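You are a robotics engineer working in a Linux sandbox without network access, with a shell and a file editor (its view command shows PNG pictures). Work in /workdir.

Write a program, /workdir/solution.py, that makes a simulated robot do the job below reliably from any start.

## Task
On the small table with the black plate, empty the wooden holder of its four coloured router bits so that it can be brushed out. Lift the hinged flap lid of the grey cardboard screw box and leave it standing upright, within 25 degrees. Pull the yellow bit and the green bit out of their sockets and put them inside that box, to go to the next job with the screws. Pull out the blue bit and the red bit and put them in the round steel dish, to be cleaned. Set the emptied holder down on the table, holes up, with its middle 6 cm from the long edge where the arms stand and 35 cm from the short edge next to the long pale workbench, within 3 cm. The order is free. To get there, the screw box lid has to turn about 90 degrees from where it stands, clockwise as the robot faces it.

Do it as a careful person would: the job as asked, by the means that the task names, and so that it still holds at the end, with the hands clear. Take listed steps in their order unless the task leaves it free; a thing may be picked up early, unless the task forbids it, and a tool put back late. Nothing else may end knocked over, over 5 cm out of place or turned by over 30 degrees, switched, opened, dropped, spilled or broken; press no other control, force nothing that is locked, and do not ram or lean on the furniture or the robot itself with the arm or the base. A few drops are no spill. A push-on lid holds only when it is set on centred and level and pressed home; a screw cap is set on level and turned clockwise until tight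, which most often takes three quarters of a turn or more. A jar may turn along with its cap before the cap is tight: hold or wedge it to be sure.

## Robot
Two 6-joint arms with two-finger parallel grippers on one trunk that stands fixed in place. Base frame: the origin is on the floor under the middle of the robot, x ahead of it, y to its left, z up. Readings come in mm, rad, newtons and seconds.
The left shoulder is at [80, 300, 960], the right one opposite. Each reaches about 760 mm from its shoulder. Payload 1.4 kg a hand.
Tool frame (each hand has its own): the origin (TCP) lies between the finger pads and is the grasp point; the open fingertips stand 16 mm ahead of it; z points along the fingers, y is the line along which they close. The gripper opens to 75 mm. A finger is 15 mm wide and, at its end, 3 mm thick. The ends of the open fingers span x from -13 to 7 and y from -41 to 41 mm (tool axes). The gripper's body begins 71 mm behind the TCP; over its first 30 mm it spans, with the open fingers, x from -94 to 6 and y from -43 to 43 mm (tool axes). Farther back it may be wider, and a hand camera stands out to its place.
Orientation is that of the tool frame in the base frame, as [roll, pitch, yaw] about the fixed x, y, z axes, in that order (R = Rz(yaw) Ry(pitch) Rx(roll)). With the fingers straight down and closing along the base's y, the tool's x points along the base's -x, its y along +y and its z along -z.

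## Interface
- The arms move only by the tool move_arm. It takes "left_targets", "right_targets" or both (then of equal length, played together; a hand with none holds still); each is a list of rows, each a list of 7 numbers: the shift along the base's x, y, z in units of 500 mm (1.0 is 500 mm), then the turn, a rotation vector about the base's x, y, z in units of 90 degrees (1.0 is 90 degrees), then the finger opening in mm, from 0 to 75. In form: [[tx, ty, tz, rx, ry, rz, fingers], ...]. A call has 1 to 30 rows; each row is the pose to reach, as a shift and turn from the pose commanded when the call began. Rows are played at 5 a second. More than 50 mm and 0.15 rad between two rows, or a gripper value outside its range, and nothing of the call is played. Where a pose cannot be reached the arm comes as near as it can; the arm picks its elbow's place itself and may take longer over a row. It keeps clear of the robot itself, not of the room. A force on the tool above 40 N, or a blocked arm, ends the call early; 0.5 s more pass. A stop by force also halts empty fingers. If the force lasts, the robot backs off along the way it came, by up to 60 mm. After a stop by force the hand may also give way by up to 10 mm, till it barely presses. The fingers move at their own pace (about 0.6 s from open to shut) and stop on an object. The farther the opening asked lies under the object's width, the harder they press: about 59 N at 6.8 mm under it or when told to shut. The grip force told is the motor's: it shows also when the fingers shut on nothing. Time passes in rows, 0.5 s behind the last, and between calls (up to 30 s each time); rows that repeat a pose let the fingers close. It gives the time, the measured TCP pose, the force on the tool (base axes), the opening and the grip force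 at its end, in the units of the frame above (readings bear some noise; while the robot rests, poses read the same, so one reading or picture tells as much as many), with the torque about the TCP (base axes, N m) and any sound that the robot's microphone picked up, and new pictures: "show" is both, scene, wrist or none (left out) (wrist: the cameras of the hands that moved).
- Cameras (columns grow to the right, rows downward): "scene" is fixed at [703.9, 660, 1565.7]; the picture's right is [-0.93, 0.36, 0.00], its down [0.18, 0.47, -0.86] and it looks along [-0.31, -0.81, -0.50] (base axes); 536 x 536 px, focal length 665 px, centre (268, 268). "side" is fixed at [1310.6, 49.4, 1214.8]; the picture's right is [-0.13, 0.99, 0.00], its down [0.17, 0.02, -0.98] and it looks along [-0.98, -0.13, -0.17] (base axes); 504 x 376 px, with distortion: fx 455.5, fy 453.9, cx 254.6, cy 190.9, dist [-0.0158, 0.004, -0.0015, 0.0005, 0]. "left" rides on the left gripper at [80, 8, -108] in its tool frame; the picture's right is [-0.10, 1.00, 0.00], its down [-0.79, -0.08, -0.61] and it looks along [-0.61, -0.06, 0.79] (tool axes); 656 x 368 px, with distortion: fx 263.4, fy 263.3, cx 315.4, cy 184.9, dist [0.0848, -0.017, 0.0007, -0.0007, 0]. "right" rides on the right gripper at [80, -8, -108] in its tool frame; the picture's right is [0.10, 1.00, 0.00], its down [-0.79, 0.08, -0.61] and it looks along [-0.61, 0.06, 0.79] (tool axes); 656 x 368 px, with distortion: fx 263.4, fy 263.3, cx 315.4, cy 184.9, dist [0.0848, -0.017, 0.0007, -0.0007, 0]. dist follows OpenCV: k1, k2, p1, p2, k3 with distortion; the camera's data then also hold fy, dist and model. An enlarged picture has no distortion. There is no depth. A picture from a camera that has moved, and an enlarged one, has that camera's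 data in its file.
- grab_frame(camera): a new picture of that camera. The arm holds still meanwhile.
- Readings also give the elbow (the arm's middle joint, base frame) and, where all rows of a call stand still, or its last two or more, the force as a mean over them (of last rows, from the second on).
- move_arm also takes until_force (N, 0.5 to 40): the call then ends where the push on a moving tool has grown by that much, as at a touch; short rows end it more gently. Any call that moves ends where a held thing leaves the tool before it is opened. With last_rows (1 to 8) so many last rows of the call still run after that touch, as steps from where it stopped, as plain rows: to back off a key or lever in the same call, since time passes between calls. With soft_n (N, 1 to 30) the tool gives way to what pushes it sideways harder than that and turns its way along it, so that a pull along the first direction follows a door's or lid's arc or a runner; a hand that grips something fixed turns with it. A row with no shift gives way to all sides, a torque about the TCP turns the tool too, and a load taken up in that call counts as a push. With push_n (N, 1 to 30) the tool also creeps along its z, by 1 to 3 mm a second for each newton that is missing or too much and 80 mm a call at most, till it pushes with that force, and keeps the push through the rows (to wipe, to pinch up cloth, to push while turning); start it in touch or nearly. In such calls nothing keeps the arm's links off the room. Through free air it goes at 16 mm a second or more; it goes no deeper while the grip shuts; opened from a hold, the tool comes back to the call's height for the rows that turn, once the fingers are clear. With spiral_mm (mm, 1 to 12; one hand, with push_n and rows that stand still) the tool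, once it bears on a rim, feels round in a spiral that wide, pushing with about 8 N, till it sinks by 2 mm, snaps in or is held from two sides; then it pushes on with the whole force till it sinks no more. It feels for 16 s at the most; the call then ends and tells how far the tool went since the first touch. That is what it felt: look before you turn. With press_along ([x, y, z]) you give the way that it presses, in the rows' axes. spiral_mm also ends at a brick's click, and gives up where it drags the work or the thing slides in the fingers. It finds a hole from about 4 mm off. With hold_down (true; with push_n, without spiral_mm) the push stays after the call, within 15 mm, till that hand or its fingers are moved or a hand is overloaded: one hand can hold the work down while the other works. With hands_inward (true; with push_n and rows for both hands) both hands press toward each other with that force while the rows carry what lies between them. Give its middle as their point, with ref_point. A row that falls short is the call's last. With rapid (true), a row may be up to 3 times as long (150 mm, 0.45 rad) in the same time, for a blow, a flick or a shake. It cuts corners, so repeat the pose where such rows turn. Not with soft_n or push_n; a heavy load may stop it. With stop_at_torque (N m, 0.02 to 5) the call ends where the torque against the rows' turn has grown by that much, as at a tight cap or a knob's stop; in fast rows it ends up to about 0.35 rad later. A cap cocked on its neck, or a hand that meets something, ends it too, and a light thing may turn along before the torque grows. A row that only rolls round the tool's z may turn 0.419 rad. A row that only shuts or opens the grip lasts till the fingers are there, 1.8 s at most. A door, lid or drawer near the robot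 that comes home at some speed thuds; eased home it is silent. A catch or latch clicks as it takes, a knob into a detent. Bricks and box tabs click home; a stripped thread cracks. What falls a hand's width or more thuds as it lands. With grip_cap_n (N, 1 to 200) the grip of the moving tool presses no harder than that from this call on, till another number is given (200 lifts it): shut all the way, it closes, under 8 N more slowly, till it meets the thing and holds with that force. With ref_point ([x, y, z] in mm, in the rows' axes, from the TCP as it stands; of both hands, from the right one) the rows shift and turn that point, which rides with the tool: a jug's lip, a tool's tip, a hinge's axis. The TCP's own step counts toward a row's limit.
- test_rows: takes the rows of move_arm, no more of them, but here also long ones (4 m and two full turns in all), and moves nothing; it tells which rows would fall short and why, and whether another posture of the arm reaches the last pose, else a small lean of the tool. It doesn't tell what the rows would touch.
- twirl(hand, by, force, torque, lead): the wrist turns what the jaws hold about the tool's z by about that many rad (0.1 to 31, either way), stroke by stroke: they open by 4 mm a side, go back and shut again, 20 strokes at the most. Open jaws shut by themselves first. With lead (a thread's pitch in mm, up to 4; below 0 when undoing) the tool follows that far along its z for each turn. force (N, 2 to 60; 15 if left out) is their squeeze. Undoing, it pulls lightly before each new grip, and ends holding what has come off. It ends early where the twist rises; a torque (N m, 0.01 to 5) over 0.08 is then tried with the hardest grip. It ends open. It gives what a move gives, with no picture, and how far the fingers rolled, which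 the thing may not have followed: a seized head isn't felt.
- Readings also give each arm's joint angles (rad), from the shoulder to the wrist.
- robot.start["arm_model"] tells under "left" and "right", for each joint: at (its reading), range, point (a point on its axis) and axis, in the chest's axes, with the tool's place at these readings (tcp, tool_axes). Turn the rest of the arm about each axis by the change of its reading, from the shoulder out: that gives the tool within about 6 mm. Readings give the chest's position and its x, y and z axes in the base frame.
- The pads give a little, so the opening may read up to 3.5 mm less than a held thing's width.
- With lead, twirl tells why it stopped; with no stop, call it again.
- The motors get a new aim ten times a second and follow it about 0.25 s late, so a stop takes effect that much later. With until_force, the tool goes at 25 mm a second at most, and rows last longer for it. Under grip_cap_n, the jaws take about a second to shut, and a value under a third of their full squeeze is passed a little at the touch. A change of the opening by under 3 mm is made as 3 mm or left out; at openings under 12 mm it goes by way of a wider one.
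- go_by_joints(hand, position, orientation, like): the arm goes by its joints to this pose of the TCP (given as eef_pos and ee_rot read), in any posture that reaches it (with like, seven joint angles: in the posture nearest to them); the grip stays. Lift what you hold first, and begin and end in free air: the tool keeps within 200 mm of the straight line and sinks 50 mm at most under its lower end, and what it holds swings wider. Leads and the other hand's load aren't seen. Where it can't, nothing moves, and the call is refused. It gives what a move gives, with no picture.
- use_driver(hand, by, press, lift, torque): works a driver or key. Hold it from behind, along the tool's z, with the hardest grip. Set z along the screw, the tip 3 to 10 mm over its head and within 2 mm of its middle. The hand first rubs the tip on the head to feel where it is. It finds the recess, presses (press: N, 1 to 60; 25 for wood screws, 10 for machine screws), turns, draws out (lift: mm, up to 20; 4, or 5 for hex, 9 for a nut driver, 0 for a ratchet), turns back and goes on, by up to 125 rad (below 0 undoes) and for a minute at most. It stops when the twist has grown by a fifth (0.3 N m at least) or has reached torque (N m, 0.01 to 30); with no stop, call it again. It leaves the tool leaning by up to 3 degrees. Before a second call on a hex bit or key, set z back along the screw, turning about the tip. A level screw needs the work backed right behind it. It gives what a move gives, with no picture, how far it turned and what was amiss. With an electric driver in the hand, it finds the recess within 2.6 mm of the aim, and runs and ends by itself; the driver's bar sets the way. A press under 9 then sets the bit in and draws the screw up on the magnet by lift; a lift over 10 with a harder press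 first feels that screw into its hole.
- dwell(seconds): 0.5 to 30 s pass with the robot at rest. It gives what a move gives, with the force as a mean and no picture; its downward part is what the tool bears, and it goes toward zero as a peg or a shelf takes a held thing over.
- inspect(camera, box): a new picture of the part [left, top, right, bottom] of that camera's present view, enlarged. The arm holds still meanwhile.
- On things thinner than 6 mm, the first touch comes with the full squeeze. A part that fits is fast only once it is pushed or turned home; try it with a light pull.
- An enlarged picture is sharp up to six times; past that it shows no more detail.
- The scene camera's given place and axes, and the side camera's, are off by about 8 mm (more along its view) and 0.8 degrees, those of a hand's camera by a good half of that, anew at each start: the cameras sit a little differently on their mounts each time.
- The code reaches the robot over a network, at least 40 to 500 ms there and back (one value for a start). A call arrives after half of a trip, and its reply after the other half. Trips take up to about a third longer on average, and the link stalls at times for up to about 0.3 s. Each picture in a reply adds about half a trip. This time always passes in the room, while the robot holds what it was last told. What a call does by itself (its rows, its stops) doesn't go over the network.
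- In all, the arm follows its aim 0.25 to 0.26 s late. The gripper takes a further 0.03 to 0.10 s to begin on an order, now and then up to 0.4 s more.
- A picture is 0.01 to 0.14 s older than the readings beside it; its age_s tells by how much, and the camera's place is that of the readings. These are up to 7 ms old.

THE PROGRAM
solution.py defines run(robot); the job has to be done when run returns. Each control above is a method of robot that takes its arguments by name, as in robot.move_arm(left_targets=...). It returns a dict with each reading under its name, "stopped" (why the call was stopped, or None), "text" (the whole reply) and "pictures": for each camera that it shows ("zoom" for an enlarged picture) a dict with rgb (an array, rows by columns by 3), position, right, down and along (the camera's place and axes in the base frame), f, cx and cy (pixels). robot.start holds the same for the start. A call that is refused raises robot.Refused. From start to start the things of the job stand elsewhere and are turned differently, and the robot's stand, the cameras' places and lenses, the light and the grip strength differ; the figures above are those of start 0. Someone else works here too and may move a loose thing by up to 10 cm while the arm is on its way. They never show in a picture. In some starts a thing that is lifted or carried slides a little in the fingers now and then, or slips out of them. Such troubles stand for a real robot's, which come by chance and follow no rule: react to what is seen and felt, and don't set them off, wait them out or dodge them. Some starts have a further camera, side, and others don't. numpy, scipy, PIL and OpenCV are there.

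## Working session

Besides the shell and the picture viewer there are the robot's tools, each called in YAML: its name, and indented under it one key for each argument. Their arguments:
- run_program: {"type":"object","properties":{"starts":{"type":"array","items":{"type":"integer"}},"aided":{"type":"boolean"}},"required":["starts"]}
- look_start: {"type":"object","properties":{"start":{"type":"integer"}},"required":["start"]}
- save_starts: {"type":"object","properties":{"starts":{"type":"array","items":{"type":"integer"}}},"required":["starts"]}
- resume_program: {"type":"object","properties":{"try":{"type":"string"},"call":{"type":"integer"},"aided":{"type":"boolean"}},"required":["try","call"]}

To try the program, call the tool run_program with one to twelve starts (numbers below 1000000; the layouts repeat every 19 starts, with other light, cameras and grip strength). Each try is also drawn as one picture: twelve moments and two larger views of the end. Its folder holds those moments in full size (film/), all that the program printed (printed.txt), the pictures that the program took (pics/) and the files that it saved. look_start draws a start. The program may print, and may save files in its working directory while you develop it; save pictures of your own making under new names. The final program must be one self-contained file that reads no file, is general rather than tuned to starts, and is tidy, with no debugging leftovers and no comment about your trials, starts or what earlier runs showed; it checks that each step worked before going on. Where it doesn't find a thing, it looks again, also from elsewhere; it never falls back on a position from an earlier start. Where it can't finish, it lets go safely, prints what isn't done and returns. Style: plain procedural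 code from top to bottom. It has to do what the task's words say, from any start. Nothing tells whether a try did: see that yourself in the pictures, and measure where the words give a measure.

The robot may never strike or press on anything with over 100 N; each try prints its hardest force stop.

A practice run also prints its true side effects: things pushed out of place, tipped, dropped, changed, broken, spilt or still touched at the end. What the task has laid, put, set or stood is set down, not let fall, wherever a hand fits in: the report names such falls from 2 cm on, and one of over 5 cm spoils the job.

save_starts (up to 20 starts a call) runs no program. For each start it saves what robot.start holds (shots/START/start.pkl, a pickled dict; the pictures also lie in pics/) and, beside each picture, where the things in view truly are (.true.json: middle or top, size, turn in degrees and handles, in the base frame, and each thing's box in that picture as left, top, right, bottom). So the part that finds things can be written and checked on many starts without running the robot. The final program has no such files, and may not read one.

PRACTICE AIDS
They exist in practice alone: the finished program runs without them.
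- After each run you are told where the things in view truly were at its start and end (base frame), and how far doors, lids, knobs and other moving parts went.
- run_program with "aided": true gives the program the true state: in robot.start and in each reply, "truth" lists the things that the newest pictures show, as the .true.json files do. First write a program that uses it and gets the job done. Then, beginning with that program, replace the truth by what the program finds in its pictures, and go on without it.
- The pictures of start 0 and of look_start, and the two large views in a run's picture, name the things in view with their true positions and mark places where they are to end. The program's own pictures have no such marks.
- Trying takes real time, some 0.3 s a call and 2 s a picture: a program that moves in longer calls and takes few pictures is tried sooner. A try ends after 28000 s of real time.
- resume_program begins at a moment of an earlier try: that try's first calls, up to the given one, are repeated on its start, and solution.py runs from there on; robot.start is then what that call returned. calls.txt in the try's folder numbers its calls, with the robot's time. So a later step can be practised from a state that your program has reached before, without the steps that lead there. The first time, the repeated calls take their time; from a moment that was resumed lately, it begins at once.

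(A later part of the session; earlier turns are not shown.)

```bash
    return attitude(np.arctan2(y, x) - 0.25 * np.sin(swing), pitch, swing, roll)


def at(turns, point, targets):
    """The attitudes, shifted so that the tool's own point lies at the targets."""
    return frame(targets - turns[..., :3, :3] @ point) @ turns


def lifted(poses, heights):
    return frame(np.multiply.outer(heights, UP)) @ poses


def choose(arm, ways, merits, tests, margin):
    """Of many ways, each a row of tool poses, the best one as a plan, or None.

    A test is (which poses, balls, solids, slack). A way loses merit for coming closer to a
    solid or the table than the margin, and for bringing a joint near to its limit.
    """
    room = reach(arm, ways)[1].min(-1)
    merits = np.where(room > JOINT_ROOM, merits - 20 * np.maximum(0.2 - room, 0), -np.inf)
    order, best, best_merit = np.argsort(-merits), None, -np.inf
    for batch in np.array_split(order, len(order) // 150 + 1):
        totals, gaps = merits[batch], np.full(len(batch), margin)
        for which, balls, solids, slack in tests:
            batch, totals, gaps = (each[totals > best_merit] for each in (batch, totals, gaps))
            if len(batch):
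                gaps = np.minimum(gaps, clearance(arm, ways[batch][:, which], balls, solids, margin, slack).min(-1))
                totals = np.where(gaps > 0, merits[batch] - 30 * (1 - gaps / margin) ** 2, -np.inf)
        if totals.max(initial=-np.inf) > best_merit:
            best, best_merit = batch[totals.argmax()], totals.max()
    return None if best is None else {"arm": arm, "way": ways[best], "merit": best_merit}


def width_of(name):
    return 44.0 if name == "holder" else 2 * max(radius for _, radius in BITS[name]["head"])


def plan_grips(arm, world, name):
    """The best way to grip a bit or the holder for each slant of the fingers, best first."""
    pose, solids, plans = pose_of(world, name), surroundings(arm, world, [name]), []
    loose = name in BITS and name not in world["socketed"]
    opening = width_of(name) + (24 if name == "holder" else 18 if loose else 11)
    balls, floor = hand_balls(opening), ground(without(world, [name]), pose[None, :3, 3])[0] * loose
    if name == "holder":
        point, headings, slants = 19 * UP, np.radians([90, 270]), range(-60, 61, 10)
    elif loose:
        point, headings, slants = 46 * UP, np.radians(range(0, 360, 6)), range(-165, 166, 15)
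    else:
        point, headings, slants = BITS[name]["grip"] * UP, np.radians(range(0, 360, 6)), range(15, 66, 10)
    for slant in slants:
        grips = pose @ at(attitude(headings, np.radians(slant)), PAD, point)
        rise = np.maximum(floor + 1 - lowest(grips, balls[balls[:, 2] > 0]), 0)
        grips = lifted(grips, rise)
        ways = np.stack([lifted(grips @ frame([0, 0, -40]), 10), lifted(grips @ frame([0, 0, -20]), 5),
                         grips, lifted(grips, 20), lifted(grips, 45)], 1)
        merits = np.where(rise < 14, -rise - (0 if loose else abs(slant) / 30), -np.inf)
        walls = [body for body in solids if body[0][:, 2].max() > floor + 1]
        tests = [(slice(0, 3), balls, walls, 7), (slice(3, 5), hand_balls(width_of(name)), walls, 0)]
        plan = choose(arm, ways, merits, tests, 7)
        if plan:
            plans.append({**plan, "thing": name, "key": 2, "opening": opening})
    return sorted(plans, key=lambda plan: -plan["merit"])


def plan_laying(arm, world, colour, grip, goal):
    """The best way to lay a bit, held in this grip, into the dish or the box, or on the table."""
    floor, rim, spots = {
        "dish": (DISH_FLOOR, DISH_HEIGHT, np.vstack([np.zeros(3), ring(16, 0, count=6)[1:]])),
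        "box": (SCREW_LEVEL, BOX_HEIGHT, grid((-18, -6, 6, 18), (-10, 0, 10), [0])),
        "table": (0, 20, grid((110, 170, 230), range(150, 451, 75), [0]))}[goal]
    middle = apply(pose_of(world, goal), spots.mean(0))
    turns = attitudes(arm, middle, range(20, 91, 7), range(-60, 61, 20), range(-110, 111, 22))
    centre, opening = apply(grip, 32 * UP), width_of(colour) + 12
    load, balls = load_balls(colour, grip), hand_balls(opening)
    ends = at(turns[:, None], centre, apply(pose_of(world, goal), spots)).reshape(-1, 4, 4)
    rest = floor + 2 - np.minimum(lowest(ends, load), lowest(ends, balls[balls[:, 2] > 0]) - 3)
    ends = np.concatenate([lifted(ends, rest + extra) for extra in (0, 7, 15, 25)])
    fall = apply(ends, apply(grip, 38 * UP))[:, 2] - floor - 9
    rise = np.maximum(rim + 10 - lowest(ends, load), 30)
    ways = np.stack([lifted(ends, share * rise) for share in (1, 0.6, 0.3, 0)], 1)
    off_centre = np.hypot(*(apply(ends, centre) - middle)[:, :2].T)
    merits = np.where(fall < 42, -0.25 * fall - 0.6 * np.maximum(fall - 17, 0) - 0.08 * off_centre, -np.inf)
    walls = [body for body in surroundings(arm, world, [colour]) if body[0][:, 2].max() > floor + 1]
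    tests = [([3], load, walls, 10), ([3], balls, walls, 10), (slice(0, 3), np.vstack([load, balls]), walls, 10)]
    plan = choose(arm, ways, merits, tests, 9)
    return plan and {**plan, "thing": goal, "key": 3, "opening": opening}


def plan_standing(arm, world, grip, spots):
    """The best way to stand the holder, held in this grip, on one of these spots."""
    spot, heading = (np.array(each) for each in zip(*itertools.product(spots, np.radians(range(-180, 180, 5)))))
    ends = frame(np.pad(spot, [(0, 0), (0, 1)]), np.outer(heading, UP)) @ np.linalg.inv(grip)
    ways = np.stack([lifted(ends, height) for height in (35, 15, 5, 0)], 1)
    turned = np.degrees(np.arccos(np.cos(heading - world["places"]["holder"][2])))
    merits = -0.15 * turned - 10 * (turned > 22) - np.hypot(*(spot - HOLDER_GOAL).T) / 3
    solids = surroundings(arm, world, ["holder"])
    tests = [(slice(0, 4), hand_balls(68), solids, 6), ([3], load_balls("holder", grip), solids, 10)]
    plan = choose(arm, ways, merits, tests, 8)
    return plan and {**plan, "thing": "table", "key": 3, "opening": 68}


def plan_put(arm, world, name, grip):
    if name == "holder":
        return plan_standing(arm, world, grip, HOLDER_GOAL + grid((0, -9), (0, -9, 9)))
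    return plan_laying(arm, world, name, grip, BITS[name]["goal"])


def plan_carry(arms, world, name):
    """The grip, by either arm, with which a thing is best taken up and put where it belongs."""
    best, best_merit = None, -np.inf
    for arm, handicap in zip(arms, (0, 6)):
        for plan in plan_grips(arm, world, name)[:7]:
            if plan["merit"] - handicap > best_merit:
                put = plan_put(arm, world, name, np.linalg.inv(plan["way"][2]) @ pose_of(world, name))
                if put and plan["merit"] + put["merit"] - handicap > best_merit:
                    best, best_merit = plan, plan["merit"] + put["merit"] - handicap
    return best


def plan_lid(arm, world, goal):
    """The best way to push the lid round to this angle with the tips of the shut fingers."""
    place = world["places"]["box"]
    sense = np.sign(goal - place[3])
    angles = np.linspace(place[3], goal, int(abs(goal - place[3]) / 0.2) + 2)
    lids = np.array([parts(world, "box", [*place[:3], angle])[1][1] for angle in angles])
    edge_middle = apply(lids[0], [90, 0, 0])
    turns = attitudes(arm, edge_middle, range(10, 101, 10), range(-80, 81, 10), range(-110, 111, 22))
    turns = turns[reach(arm, at(turns, TIP, edge_middle))[1] > -0.2]
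    balls, ways, merits = hand_balls(0), [], []
    for across, edge in ((-24, LID_LENGTH - 2), (0, LID_LENGTH - 5), (24, LID_LENGTH - 1)):
        way, sinks = [], []
        for lid, depth in zip(lids, np.interp(angles, [0, 0.6], [11, 20])):
            tips = at(turns, TIP, apply(lid, [edge - depth, across, 0]))
            along, aside, above = np.moveaxis(apply(np.linalg.inv(lid) @ tips, balls[:, :3]), -1, 0)
            swept = (along - balls[:, 3] < edge + 1) & (along > -20) & (np.abs(aside) - balls[:, 3] < 42)
            sinks.append(np.where(swept, sense * above + balls[:, 3], 0).max(-1))
            way.append(frame(np.outer(-sense * sinks[-1], lid[:3, 2])) @ tips)
        start = shifted(way[0], -4 * sense * lids[0, :3, 2])
        back = shifted(way[-1], -15 * sense * lids[-1, :3, 2])
        outside = [shifted(start, 32 * lids[0, :3, 0] + 10 * UP), shifted(start, 16 * lids[0, :3, 0])]
        ways.append(np.stack([*outside, start, *way, back, shifted(back, 35 * lids[-1, :3, 0])], 1))
        deepest = np.max(sinks, axis=0)
        merits.append(np.where(deepest < 45, -0.6 * sinks[0] - 0.15 * deepest, -np.inf))
    solids = surroundings(arm, world, ["lid"])
    tests = [([2], balls, solids, 0), ([0], balls, surroundings(arm, world), 0), (slice(1, None), balls, solids, 0)]
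    plan = choose(arm, np.concatenate(ways), np.concatenate(merits), tests, 8)
    return plan and {**plan, "thing": "box", "key": 2}


def plan_close_view(arm, world, pose):
    """A pose in free air near this one, from which the hand's camera sees where the fingers go."""
    back, aside, rise = grid((30, 55, 80, 110, 140), (0, 20, 45), (0, 20, 45, 75)).T
    poses = lifted(pose @ frame(np.column_stack([aside, 0 * back, -back])), rise)
    x, y, z = apply(np.linalg.inv(poses @ arm["mount"]), apply(pose, PAD)).T
    merits = -40 * np.abs(y / z + 0.25) - 5 * np.abs(x / z) - (back + aside + rise) / 25
    return choose(arm, poses[:, None], merits, [([0], balls_of(arm), surroundings(arm, world, arm["load"][:1]), 0)], 25)


def plan_overview(arm, world, point):
    """A pose well above the things, from which the hand's camera looks steeply at a point."""
    turns = attitudes(arm, point, range(10, 81, 10), range(-40, 41, 20), range(-90, 91, 30))
    sight = unit(np.array([0, -0.3, 1]))
    poses = np.concatenate([at(turns, apply(arm["mount"], distance * sight), point) for distance in (280, 330)])
    steepness = -(poses @ arm["mount"])[:, 2, :3] @ sight
    merits = 10 * steepness - np.abs(reach(arm, poses)[0] - arm["target"]).max(1) + RANDOM.random(len(poses))
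    return choose(arm, poses[:, None], merits, [([0], balls_of(arm), surroundings(arm, world, arm["load"][:1]), 0)], 60)
EOF
cat > src/f_look.py <<'EOF'


# ---------------------------------------------------------------- keeping track of the things

# How far a fit may change each number of a thing's place, and the match that counts as found.
SPREADS = {"box": (4, 4, 0.05, 0.05), "holder": (4, 4, 0.05), "dish": (4, 4, 0.001),
           **dict.fromkeys(BITS, (4, 4, 0.12, 1, 0.05))}
FOUND = 0.5


def called(name):
    return f"the {name} bit" if name in BITS else f"the {name}"


def scene_view(robot, world, place=None):
    """A new picture from the scene camera; with a place, an enlarged one of what is around it."""
    known = world["scene"]
    if place is None:
        picture = robot.grab_frame(camera="scene")["pictures"]["scene"]
    else:
        size, point = np.array(known["seen"].shape[::-1]), np.array([place[0], place[1], 50])
        half = size * min(135 * known["f"] / np.linalg.norm(known["pose"][:3, 3] - point) / size[1], 0.5)
        middle = np.clip(project(known, point), half, size - half)
        box = [int(value) for value in (*(middle - half), *(middle + half))]
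        picture = robot.inspect(camera="scene", box=box)["pictures"]["zoom"]
    view = make_view(picture, np.linalg.inv(world["table"]) @ camera_pose(picture))
    view["white"] = known["white"]
    balance(view, world)
    return view


def colour_spots(view, world, colour):
    """The spots where a lying bit's head would show as this colour does, likeliest first."""
    xs, ys = np.arange(0, TABLE[0], 4), np.arange(0, TABLE[1], 4)
    spots = grid(xs, ys, [9])
    spots[:, 2] += ground(world, spots)
    shade = colour_maps(cv2.GaussianBlur(view["image"], (0, 0), 0.8), view["white"])[colour]
    strength = sample(shade, project(view, spots).reshape(len(xs), len(ys), 2)).ravel()
    strength[strength > 0] *= visible(view, spots[strength > 0], obstacles(without(world, [colour])))
    strength = cv2.GaussianBlur(strength.reshape(len(xs), len(ys)), (0, 0), 1.2)
    peaks = ((strength == cv2.dilate(strength, np.ones((9, 9)))) & (strength > 0.15)).ravel()
    return spots[peaks][np.argsort(-strength.ravel()[peaks])][:4]


def shows_in_goal(view, world, colour):
    return over(world, BITS[colour]["goal"], colour_spots(view, world, colour)).any()


def shows_in_socket(view, world, colour):
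    whole = {**without(world, [colour]), "socketed": [*world["socketed"], colour]}
    points = apply(pose_of(whole, colour), SHAPES[colour]["patches"][colour])
    points = points[visible(view, points, obstacles(whole))]
    if len(points) < 4:
        return False
    return colour_maps(sample(view["image"], project(view, points)[None]), view["white"])[colour].mean() > 0.25


def guesses(world, name, spots, step):
    """Places of a thing on these spots, turned every way that it can be."""
    last = world["places"].get(name, np.zeros(len(SPREADS[name])))
    turns = {"dish": [0], "holder": np.arange(-np.pi / 2, np.pi / 2, step)}.get(name, np.arange(0, 2 * np.pi, step))
    if name in BITS:
        slope = np.arctan2(width_of(name) / 2 - 6, 50)
        heights = ground(without(world, [name]), np.pad(np.array(spots)[:, :2], [(0, 0), (0, 1)])) + 6 + 35 * slope
        return [np.array([*spot[:2], turn, height, np.pi / 2 - slope])
                for spot, height in zip(spots, heights) for turn in turns]
    return [np.array([*spot[:2], last[2] + turn, *last[3:]]) for spot in spots for turn in turns]


def fit_best(view, world, name, places):
    """Fits a thing to the picture from each of these places; keeps the best if it is good."""
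    best, best_match = None, FOUND
    for place in places:
        trial = {**world, "places": {**world["places"], name: place}}
        fitted, matches = refine(dict(view), trial, (0.01, 1e-5), {name: SPREADS[name]}, (8, 5, 3, 2))
        if name in matches and matches[name][0] > best_match:
            best, best_match = fitted[name], matches[name][0]
    if best is not None:
        world["places"][name] = best
    return best is not None


def fit_lid(view, world):
    """Finds the angle of the lid, whatever it is, on a box that stands where it stood."""
    places = [np.append(world["places"]["box"][:3], angle) for angle in np.arange(0, 2.65, 0.04)]
    return fit_best(view, world, "box", search(view, world, "box", places, 4, 2))


def find_in(view, world, name, enlarge=None):
    """Looks for a thing all over the table, then closer at the likeliest spots."""
    if name in BITS:
        candidates = colour_spots(view, world, name)
    else:
        pitch = 150 if enlarge else 75
        spots = grid(np.arange(pitch / 2, TABLE[0], pitch), np.arange(pitch / 2, TABLE[1], pitch), [30])
        if name in world["places"]:
            spots = spots[np.hypot(*(spots[:, :2] - world["places"][name][:2]).T) < 110 + pitch]
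        spots = spots if enlarge else spots[in_picture(view, spots)]
        candidates = search(view, world, name, guesses(world, name, spots, 0.175), pitch / 2, 4)
    for place in candidates:
        close = enlarge(place) if enlarge else view
        if fit_best(close, world, name, search(close, world, name, guesses(world, name, [place], 0.08), 28, 2)):
            return True
    return False


def find_in_scene(robot, world, name):
    return find_in(scene_view(robot, world), world, name, lambda place: scene_view(robot, world, place))


def register(view, world, expected, doubt):
    """Fits a hand camera's pose and the things' places; gives the mean match first."""
    view["pose"] = expected
    balance(view, world)
    aim(view, world, 4 * doubt, 0.014 * doubt, (8, 4, 4, 4, 2, 2, 1) if doubt > 1 else (4, 4, 2, 2, 1))
    balance(view, world)
    places, matches = refine(view, world, (6, 0.02), {name: SPREADS[name] for name in world["places"]})
    mean = sum(match * count for match, count in matches.values()) / (sum(count for _, count in matches.values()) + 3)
    return mean, view["pose"], places, matches


def look(robot, arm, world):
    """Takes a picture with a hand's camera, and learns from it where the hand and the things are.

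    Things that are missing from their places are searched for. Returns the view, or None if it
    made no sense, and the names of the things that it shows.
    """
    picture = robot.grab_frame(camera=arm["hand"])["pictures"][arm["hand"]]
    if arm["mount match"] < 0.75:
        mount, match = find_mount(picture, arm)
        if match > arm["mount match"]:
            arm["mount"], arm["mount match"] = mount, match
    view = make_view(picture, arm["mount"])
    mask_out(view, hand_solids(arm["gap"]))
    if arm["load"]:
        mask_out(view, moved(arm["load"][1], SHAPES[arm["load"][0]]["solids"]))
    standing, expected = without(world, arm["load"][:1]), tool_pose(arm) @ arm["mount"]
    doubt = 1 if arm["sightings"] else 3
    fits = {None: register(view, standing, expected, doubt)}
    if any(match < FOUND for match, _ in fits[None][3].values()):
        for name in fits[None][3].keys() - {"table"}:
            fits[name] = register(view, without(standing, [name]), expected, doubt)
    missing = max(fits, key=lambda name: fits[name][0])
    mean, view["pose"], places, matches = fits[missing]
    if mean < FOUND - 0.03:
        return None, set()
    recalibrate(arm, view["pose"] @ np.linalg.inv(arm["mount"]))
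    seen = {name for name, (match, _) in matches.items() if match > FOUND}
    world["places"].update({name: places[name] for name in seen - {"table"}})
    if missing:
        if missing == "box" and fit_lid(view, world) or find_in(view, world, missing):
            seen.add(missing)
        else:
            find_in_scene(robot, world, missing)
    return view, seen


def look_at(robot, arm, world, point):
    """Looks at a point from well above."""
    plan = plan_overview(arm, world, np.array(point, float))
    if plan is None:
        return None, set()
    travel(robot, arm, world, reach(arm, plan["way"][0])[0])
    return look(robot, arm, world)


def views_from_above(robot, arm, world, near):
    """Views of the whole table from a hand's camera, beginning near a place."""
    spots = grid((130, 320), (110, 290, 470))
    for spot in [near, *sorted(spots, key=lambda spot: np.hypot(*(spot - near)))]:
        view, _ = look_at(robot, arm, world, [*spot, 20])
        if view is not None:
            yield view


def find(robot, arm, world, name):
    """Finds the box, the dish or the holder anew, from the scene camera or else from above."""
    near = world["places"].get(name, TABLE / 2)[:2]
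    if not (find_in_scene(robot, world, name)
            or any(find_in(view, world, name) for view in views_from_above(robot, arm, world, near))):
        raise Trouble(f"{called(name)} was not found")


def find_bit(robot, arm, world, colour, near):
    """Finds a bit in its socket, in its goal or lying about, and says whether it did."""
    world["places"].pop(colour, None)
    for view in views_from_above(robot, arm, world, near):
        if shows_in_socket(view, world, colour):
            world["socketed"].append(colour)
        elif shows_in_goal(view, world, colour):
            world["done"].add(colour)
        elif not find_in(view, world, colour):
            continue
        return True
    return find_in_scene(robot, world, colour)


def survey(robot):
    """Finds the table in the scene camera's picture, and what can be seen of the things on it."""
    world, picture = {"places": {}, "socketed": list(BITS), "done": set()}, robot.start["pictures"]["scene"]
    for _ in range(3):
        view = world["scene"] = make_view(picture, camera_pose(picture))
        view["pose"] = np.linalg.inv(search_table(view)) @ view["pose"]
        balance(view, world)
        aim(view, world, 12, 0.015, (4, 2, 2, 1, 1))
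        if refine(view, world, (15, 0.02), {})[1].get("table", [0])[0] > FOUND - 0.05:
            break
        picture = robot.grab_frame(camera="scene")["pictures"]["scene"]
    else:
        raise Trouble("the table was not found")
    world["table"] = camera_pose(picture) @ np.linalg.inv(view["pose"])
    for name in ("dish", "holder", "box"):
        find_in_scene(robot, world, name)
    return world
EOF
cat > src/g_job.py <<'EOF'


# ---------------------------------------------------------------- the job

STEPS = {"red": "the red bit into the dish", "blue": "the blue bit into the dish",
         "lid": "the lid upright", "green": "the green bit into the box",
         "yellow": "the yellow bit into the box", "holder": "the holder to its place"}
UPRIGHT = np.pi / 2
LID_TOLERANCE = np.radians(14)
HOLDER_TOLERANCE = 18


def wake_arms(robot, world):
    """Draws both arms back from the table's edge, to where they wait while the other works."""
    arms = []
    for hand in SIDE:
        arm = {"hand": hand, "first base": world["table"], "base": world["table"], "offsets": np.zeros(6),
               "sightings": [], "load": (), "opening": 75}
        note(arm, robot.start)
        arm["command"] = arm["target"] = arm["joints"]
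        arm["mount"], arm["mount match"] = find_mount(robot.start["pictures"][hand], arm)
        follow(robot, arm, [shifted(tool_pose(arm), [-50, 0, 70])], 25)
        arm["home"] = arm["target"]
        arms.append(arm)
    for arm, other in zip(arms, arms[::-1]):
        arm["neighbour"] = moved(tool_pose(other), [block((-140, 110), (-65, 65), (-260, 20))])
    return arms


def park(robot, arm, world):
    if np.abs(arm["target"] - arm["home"]).max() > 0.01:
        travel(robot, arm, world, arm["home"])


def bring_in(robot, arms, arm, world):
    """Gives an arm the table to itself; the first time, its hand sees the table from well above."""
    for other in arms:
        if other is not arm:
            park(robot, other, world)
    for _ in range(3):
        if not arm["sightings"]:
            look_at(robot, arm, world, [170, 350 + 130 * SIDE[arm["hand"]], 0])
    if not arm["sightings"]:
        raise Trouble(f"the {arm['hand']} hand's camera does not make out the table")


def approach(robot, arms, world, make_plan):
    """Plans a move, goes near and looks, until the plan fits what is seen; then goes to its start."""
    unseen = 0
    for _ in range(5):
        plan = make_plan()
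        if plan is None:
            raise Trouble("there is no way to reach it")
        arm, name, key = plan["arm"], plan["thing"], plan["way"][plan["key"]]
        thing = "holder" if name in world["socketed"] else name
        places, before = dict(world["places"]), pose_of(world, name)
        bring_in(robot, arms, arm, world)
        viewpoint = plan_close_view(arm, world, key)
        if viewpoint and unseen < 2:
            travel(robot, arm, world, reach(arm, viewpoint["way"][0])[0])
            _, seen = look(robot, arm, world)
        else:
            _, seen = look_at(robot, arm, world, key[:3, 3])
        if thing not in seen:
            unseen += 1
            if thing in BITS:
                raise Trouble(f"{called(thing)} is not where it lay")
            if thing != "table":
                find(robot, arm, world, thing)
            continue
        plan["way"] = pose_of(world, name) @ np.linalg.inv(before) @ plan["way"]
        changes = [np.abs(world["places"][each] - places[each]) / SPREADS[each] for each in places if each != "dish"]
        changes.append(np.abs(world["places"]["dish"] - places["dish"])[:2] / 4)
        if np.concatenate(changes).max() < 2.5 and reach(arm, plan["way"])[1].min() > 0.01:
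            return plan
    raise Trouble("what is seen does not settle")


def go_to_start(robot, plan, world):
    travel(robot, plan["arm"], world, reach(plan["arm"], plan["way"][0])[0])


def take_up(robot, arms, world, name):
    plan = approach(robot, arms, world, lambda: plan_carry(arms, world, name))
    arm, way = plan["arm"], plan["way"]
    set_fingers(robot, arm, plan["opening"])
    go_to_start(robot, plan, world)
    follow(robot, arm, way[1:3])
    settle(robot, arm, 1.5)
    set_fingers(robot, arm, 0)
    if not (41 if name == "holder" else 10) - 2 < arm["gap"] < width_of(name) + 4:
        set_fingers(robot, arm, plan["opening"])
        follow(robot, arm, way[1::-1])
        raise Trouble(f"the grip missed {called(name)}")
    grip = np.linalg.inv(tool_pose(arm)) @ pose_of(world, name)
    arm["load"] = name, shifted(grip, [0, -apply(grip, 19 * UP if name == "holder" else 48 * UP)[1], 0])
    if name in world["socketed"]:
        world["socketed"].remove(name)
    elif name in BITS:
        del world["places"][name]
    follow(robot, arm, way[3:])


def let_go(robot, plan, world):
    """Lowers what a hand holds along a plan's way, opens the fingers and draws them away."""
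    arm, way = plan["arm"], plan["way"]
    name, grip = arm["load"]
    go_to_start(robot, plan, world)
    settle(robot, arm, 4)
    follow(robot, arm, way[1:])
    if tool_pose(arm)[2, 3] > way[-1, 2, 3] + 3:
        follow(robot, arm, [lifted(way[-1], way[-1, 2, 3] - tool_pose(arm)[2, 3])])
    arm["load"] = ()
    if name == "holder":
        pose = tool_pose(arm) @ grip
        world["places"][name] = np.array([*pose[:2, 3], np.arctan2(pose[1, 0], pose[0, 0])])
    set_fingers(robot, arm, plan["opening"])
    follow(robot, arm, way[-2::-1])


def holder_in_place(world):
    return np.hypot(*(world["places"]["holder"][:2] - HOLDER_GOAL)) < HOLDER_TOLERANCE


def lid_upright(world):
    return abs(world["places"]["box"][3] - UPRIGHT) < LID_TOLERANCE


def carry(robot, arms, world, name):
    """Takes a bit to the dish or the box, or the holder to its place, and sees that it is there."""
    if not any(arm["load"] for arm in arms):
        take_up(robot, arms, world, name)
    arm = next(arm for arm in arms if arm["load"])
    let_go(robot, approach(robot, arms, world, lambda: plan_put(arm, world, *arm["load"])), world)
    view, seen = look(robot, arm, world)
    if name == "holder":
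        if name not in seen:
            find(robot, arm, world, name)
        if not holder_in_place(world):
            raise Trouble("the holder stands beside its place")
    elif view is None or not shows_in_goal(view, world, name):
        if find_bit(robot, arm, world, name, world["places"][BITS[name]["goal"]][:2]):
            return
        print(f"{called(name)} was let go in the {BITS[name]['goal']} and is nowhere else to be seen")
    world["done"].add(name)


def check_lid(robot, arm, world):
    for _ in range(3):
        view, _ = look_at(robot, arm, world, apply(pose_of(world, "box"), [-35, 0, 85]))
        if view is not None and fit_lid(view, world):
            return
    find(robot, arm, world, "box")


def stand_lid(robot, arms, world):
    """Hooks the fingertips under the lid's edge and swings it up, or back if it is too far open."""
    def make_plan():
        overshoot = np.radians(4) * np.sign(UPRIGHT - world["places"]["box"][3])
        return plan_lid(arms[0], world, UPRIGHT + overshoot) or plan_lid(arms[1], world, UPRIGHT + overshoot)

    plan = approach(robot, arms, world, make_plan)
    arm, way = plan["arm"], plan["way"]
    set_fingers(robot, arm, 0)
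    go_to_start(robot, plan, world)
    follow(robot, arm, way[1:2])
    settle(robot, arm, 2.5)
    follow(robot, arm, way[2:], 8)
    world["places"]["box"] = np.append(world["places"]["box"][:3], UPRIGHT)
    check_lid(robot, arm, world)
    if not lid_upright(world):
        raise Trouble(f"the lid stands at {np.degrees(world['places']['box'][3]):.0f} degrees")
    world["done"].add("lid")


def recover(robot, arms, world, step):
    """After a step has gone wrong: draws clear, and finds out where things are now."""
    arm = max(arms, key=lambda arm: np.abs(arm["target"] - arm["home"]).max())
    near = np.clip(tool_pose(arm)[:2, 3], 60, TABLE - 60)
    if arm["load"]:
        note(arm, robot.dwell(seconds=2))
        if arm["gap"] > 6:
            look_at(robot, arm, world, [*near, 20])
            return
        arm["load"] = ()
    elif arm["opening"] == 0 and arm["gap"] > 6:
        set_fingers(robot, arm, min(arm["gap"] + 12, 75))
    if step == "lid":
        check_lid(robot, arm, world)
    elif step == "holder":
        if step not in look_at(robot, arm, world, [*near, 20])[1]:
            find(robot, arm, world, step)
    else:
        if step in world["socketed"]:
            world["socketed"].remove(step)
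        if not find_bit(robot, arm, world, step, near):
            print(f"{called(step)} is nowhere to be seen")


def set_aside(robot, arms, world):
    """Puts whatever a hand still holds on a free part of the table."""
    for arm in arms:
        if arm["load"]:
            name, grip = arm["load"]
            plan = (plan_standing(arm, world, grip, grid(range(50, 251, 50), range(100, 551, 50)))
                    if name == "holder" else plan_laying(arm, world, name, grip, "table"))
            if plan is None:
                raise Trouble(f"there is no room to put {called(name)} down")
            let_go(robot, plan, world)
            recover(robot, arms, world, name)


def can_begin(world, step):
    if step == "holder":
        return not world["socketed"]
    if step == "lid":
        return True
    known = step in world["socketed"] or step in world["places"]
    return known and (BITS[step]["goal"] == "dish" or "lid" in world["done"])


def attempt(robot, arms, world, step):
    """Tries a step a few times, and leaves the hands empty."""
    for _ in range(4):
        if step in world["done"] or not (any(arm["load"] for arm in arms) or can_begin(world, step)):
            break
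        try:
            if step == "lid":
                stand_lid(robot, arms, world)
            else:
                carry(robot, arms, world, step)
        except (Trouble, robot.Refused) as trouble:
            print(f"{STEPS[step]}: {trouble}")
            recover(robot, arms, world, step)
    set_aside(robot, arms, world)


def review(robot, arms, world):
    """Sees from above whether the lid still stands and the holder is still in its place."""
    arm = arms[0]
    bring_in(robot, arms, arm, world)
    check_lid(robot, arm, world)
    if "holder" not in look_at(robot, arm, world, [*world["places"]["holder"][:2], 15])[1]:
        find(robot, arm, world, "holder")
    world["done"] -= {"lid", "holder"}
    if lid_upright(world):
        world["done"].add("lid")
    if holder_in_place(world) and not world["socketed"]:
        world["done"].add("holder")


def run(robot):
    world, arms = {"done": set()}, []
    try:
        world = survey(robot)
        arms = wake_arms(robot, world)
        bring_in(robot, arms, arms[0], world)
        for name in ("dish", "holder", "box"):
            if name not in world["places"]:
                find(robot, arms[0], world, name)
        for _ in range(3):
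            for step in STEPS:
                attempt(robot, arms, world, step)
            review(robot, arms, world)
            if len(world["done"]) == len(STEPS):
                break
    except (Trouble, robot.Refused) as trouble:
        print(f"giving up: {trouble}")
    try:
        set_aside(robot, arms, world)
        for arm in arms:
            park(robot, arm, world)
    except (Trouble, robot.Refused) as trouble:
        print(f"the arms could not be drawn back: {trouble}")
    undone = [text for step, text in STEPS.items() if step not in world["done"]]
    print("not done: " + "; ".join(undone) if undone else "all done")
EOF
python - <<'EOF'
s=open('/workdir/src/c_vision.py').read()
s=s.replace('''def find_mount(picture, given, gap):
    """Where a hand's camera sits in the tool's frame, from how it sees the fingers."""
    view, edges = make_view(picture, given), finger_edges(gap)''','''def find_mount(picture, arm):
    """Where a hand's camera sits in the tool's frame, from how it sees the fingers."""
    given = np.linalg.inv(forward(arm["hand"], arm["joints"])[0]) @ camera_pose(picture)
    view, edges = make_view(picture, given), finger_edges(arm["gap"])''')
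open('/workdir/src/c_vision.py','w').write(s)
s=open('/workdir/dev.py').read()
s=s.replace("if k != 'cameras'","if k != 'scene'")
a=s.index('def _look');b=s.index('def _drive')
s=s[:a]+'''def _look(r, a, pre, dt):
    view, seen = r; arm = a[1]; now = tool_pose(arm)
    if view is not None: now = view['pose'] @ np.linalg.inv(arm['mount'])
    L('look', arm['hand'], 'at', now[:3, 3], 'surprise', (now - pre[0])[:3, 3], np.degrees(turn_between(pre[0], now)), 'FAILED' if view is None else ''.join(sorted(n[0] for n in seen)), ' || '.join(_state.pop('regs')), _errs(a[2]))
    _rec.append({'n': _state['n'], 'picture': _state['pic'], 'before': pre[1], 'pose': now @ arm['mount'], 'tool': now, 'joints': arm['joints'], 'places': {k: v.copy() for k, v in a[2]['places'].items()}, 'truth': dict(_state['truth']), 'O': _state.get('O'), 'ok': view is not None})
_wrap('register', lambda r, a, p, dt: _state.setdefault('regs', []).append('%.2f: ' % r[0] + ' '.join('%s%.2f/%d' % (n[0], *q) for n, q in r[3].items())))
'''+s[b:]
s=s.replace("            _truth(o)\n            return o","            _truth(o)\n            if kw.get('camera') in SIDE: _state['pic'] = o['pictures']\n            return o")
a=s.index("_wrap('plan_carry'");b=s.index("_plays = []")
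s=s[:a]+'''def _plan(p): return p and '%s %s %.1f %s' % (p['arm']['hand'], p['thing'], p['merit'], _q(p['arm'], p['way'][p['key']]))
_wrap('plan_carry', lambda r, a, p, dt: L('plan_carry', _plan(r), '%.0fs' % dt))
_wrap('find_in', lambda r, a, p, dt: L('find_in', a[2], 'f%.0f' % a[0]['f'], r, _errs(a[1]), '%.0fs' % dt))
_wrap('fit_lid', lambda r, a, p, dt: L('fit_lid', r, '%.1f' % np.degrees(a[1]['places']['box'][3]), 'true', _state['truth'].get('lid', {}).get('now')))
_wrap('find_mount', lambda r, a, p, dt: L('mount', r[0][:3, 3], '%.2f' % r[1]))
_wrap('approach', lambda r, a, p, dt: L('approach', _plan(r)))
_wrap('shows_in_goal', lambda r, a, p, dt: L('in_goal', a[2], r))
_wrap('shows_in_socket', lambda r, a, p, dt: L('in_socket', a[2], r))
'''+s[b:]
s=s.replace("_plays.append((a[1]['hand'], a[2],","_plays.append((a[1]['hand'], np.array(a[2]),")
open('/workdir/dev.py','w').write(s)
EOF
cat > t6.py <<'EOF'
exec(open('tv.py').read())
def desc(p):
    if p is None: return 'NONE'
    arm=p['arm'];q=reach(arm,p['way'][p['key']])[0];return '%s m%.0f p%.0f s%.0f r%.0f'%(arm['hand'][0],p['merit'],180-np.degrees(q[1:4].sum()),np.degrees(q[4])-90,np.degrees(q[5]))
def setup(s):
    st,T=start(s);O,P=true_places(T)
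    w={'places':P,'socketed':list(BITS)};arms=[{'hand':h,'base':frame(O),'offsets':np.zeros(6)} for h in('right','left')]
    for a,o in zip(arms,arms[::-1]):
        a['neighbour']=moved(shifted(pose_at(o,np.delete(st[o['hand']+'_joint angles'],2)),[-50,0,70]),[block((-140,110),(-65,65),(-260,20))])
    return w,arms
if __name__=='__main__':
  for s in map(int,sys.argv[1:]):
    w,arms=setup(s);P=w['places'];out=[]
    for n in ('red','blue','lid','green','yellow'):
        if n=='lid':
            p=plan_lid(arms[0],w,1.64);out.append('LID '+desc(p));P['box'][3]=1.6
        else:
            g=plan_carry(arms,w,n)
            out.append(n[0]+' '+(desc(g)[:5]+' > '+desc(plan_put(g['arm'],w,n,np.linalg.inv(g['way'][2])@pose_of(w,n))) if g else 'NONE'))
            w['socketed'].remove(n)
    print(s,' | '.join(out),flush=True)
EOF
./build.sh; export OMP_NUM_THREADS=1 OPENBLAS_NUM_THREADS=1; time (python t6.py 0 1 2 3 4 5 6 7 8 9 > o1.txt & python t6.py 10 11 12 13 14 15 16 17 18 > o2.txt; wait); cat o1.txt o2.txt
```

```text
0 r r m-5 > r m-4 p28 s-18 r-106 | b r m-2 > r m-5 p34 s3 r-84 | LID r m-8 p42 s64 r-35 | g r m-2 > r m-5 p28 s44 r-35 | y r m-7 > r m-7 p31 s42 r-18
1 r r m-5 > r m-4 p28 s-18 r-106 | b r m-2 > r m-5 p34 s3 r-83 | LID r m-17 p79 s53 r-65 | g r m-2 > r m-12 p68 s26 r-41 | y r m-7 > r m-17 p68 s24 r-20
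2 r r m-2 > r m-11 p48 s4 r-63 | b r m-2 > r m-8 p42 s16 r84 | LID r m-19 p46 s45 r-60 | g r m-2 > r m-5 p41 s5 r-82 | y r m-7 > r m-7 p34 s3 r-61
3 r r m-2 > r m-10 p41 s2 r-85 | b r m-2 > r m-8 p42 s16 r84 | LID r m-25 p90 s-74 r88 | g r m-1 > r m-16 p41 s-40 r-44 | y r m-7 > r m-18 p41 s-40 r-44
4 r r m-2 > r m-11 p49 s-16 r-84 | b r m-2 > r m-9 p48 s-3 r63 | LID r m-6 p70 s-5 r86 | g r m-1 > r m-5 p49 s17 r107 | y r m-7 > r m-7 p35 s17 r106
5 r r m-2 > r m-10 p49 s16 r84 | b r m-1 > r m-11 p49 s-16 r-84 | LID r m-5 p90 s-14 r88 | g r m-1 > r m-5 p49 s17 r107 | y r m-7 > r m-6 p28 s-18 r-106
6 r r m-2 > r m-9 p41 s4 r-84 | b r m-2 > r m-6 p35 s-18 r-107 | LID r m-11 p70 s-3 r87 | g r m-2 > r m-4 p42 s-17 r-106 | y r m-7 > r m-5 p28 s-18 r-106
7 r r m-2 > r m-10 p49 s16 r84 | b r m-2 > r m-8 p42 s16 r84 | LID r m-5 p78 s-65 r64 | g r m-2 > r m-5 p44 s-45 r37 | y r m-7 > r m-9 p39 s-42 r19
8 r l m-2 > l m-5 p34 s-2 r84 | b r m-1 > r m-12 p62 s-2 r21 | LID r m-10 p69 s34 r-86 | g r m-2 > r m-6 p62 s6 r-63 | y r m-6 > r m-13 p55 s4 r-41
9 r r m-5 > r m-4 p28 s-18 r-106 | b r m-3 > r m-6 p34 s3 r-84 | LID r m-8 p70 s15 r-86 | g r m-1 > r m-5 p55 s5 r-85 | y r m-7 > r m-7 p49 s-16 r-84
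10 r r m-5 > r m-6 p42 s16 r84 | b r m-2 > r m-8 p42 s16 r84 | LID r m-8 p70 s61 r111 | g r m-2 > r m-5 p53 s26 r-61 | y r m-7 > r m-8 p47 s23 r-41
11 r r m-2 > r m-11 p49 s16 r84 | b r m-1 > r m-11 p49 s-16 r-84 | LID r m-4 p90 s-65 r88 | g r m-2 > r m-4 p37 s-43 r38 | y r m-6 > r m-10 p38 s-43 r39
12 r r m-2 > r m-11 p48 s-4 r63 | b r m-2 > r m-9 p42 s16 r84 | LID r m-3 p90 s-50 r-88 | g r m-1 > r m-5 p55 s-5 r84 | y r m-7 > r m-6 p42 s17 r84
13 r l m-2 > l m-3 p20 s-2 r82 | b r m-1 > r m-10 p42 s18 r107 | LID r m-9 p52 s74 r-57 | g r m-2 > r m-6 p36 s44 r-37 | y r m-7 > r m-9 p38 s43 r-18
14 r l m-2 > l m-3 p20 s-2 r81 | b r m-1 > r m-10 p42 s18 r107 | LID r m-49 p58 s53 r-63 | g r m-1 > r m-16 p48 s2 r-20 | y r m-6 > r m-16 p48 s1 r1
15 r r m-2 > r m-9 p41 s4 r-84 | b r m-2 > r m-6 p35 s18 r106 | LID r m-33 p90 s-54 r88 | g r m-1 > r m-16 p55 s-40 r-22 | y r m-7 > r m-18 p55 s-39 r-21
16 r l m-2 > l m-4 p28 s-18 r-106 | b r m-1 > r m-11 p49 s16 r84 | LID r m-8 p68 s36 r-85 | g r m-2 > r m-4 p46 s25 r-61 | y r m-7 > r m-8 p47 s23 r-41
17 r r m-2 > r m-11 p49 s-16 r-84 | b r m-1 > r m-11 p49 s-16 r-84 | LID r m-5 p80 s-18 r86 | g r m-1 > r m-5 p49 s17 r107 | y r m-7 > r m-6 p28 s18 r106
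18 r l m-2 > l m-6 p42 s-16 r-84 | b r m-1 > r m-12 p62 s-2 r21 | LID r m-8 p69 s35 r-86 | g r m-2 > r m-5 p53 s26 r-62 | y r m-7 > r m-7 p48 s4 r-62
real	1m21.375s
user	2m34.404s
sys	0m2.607s
```

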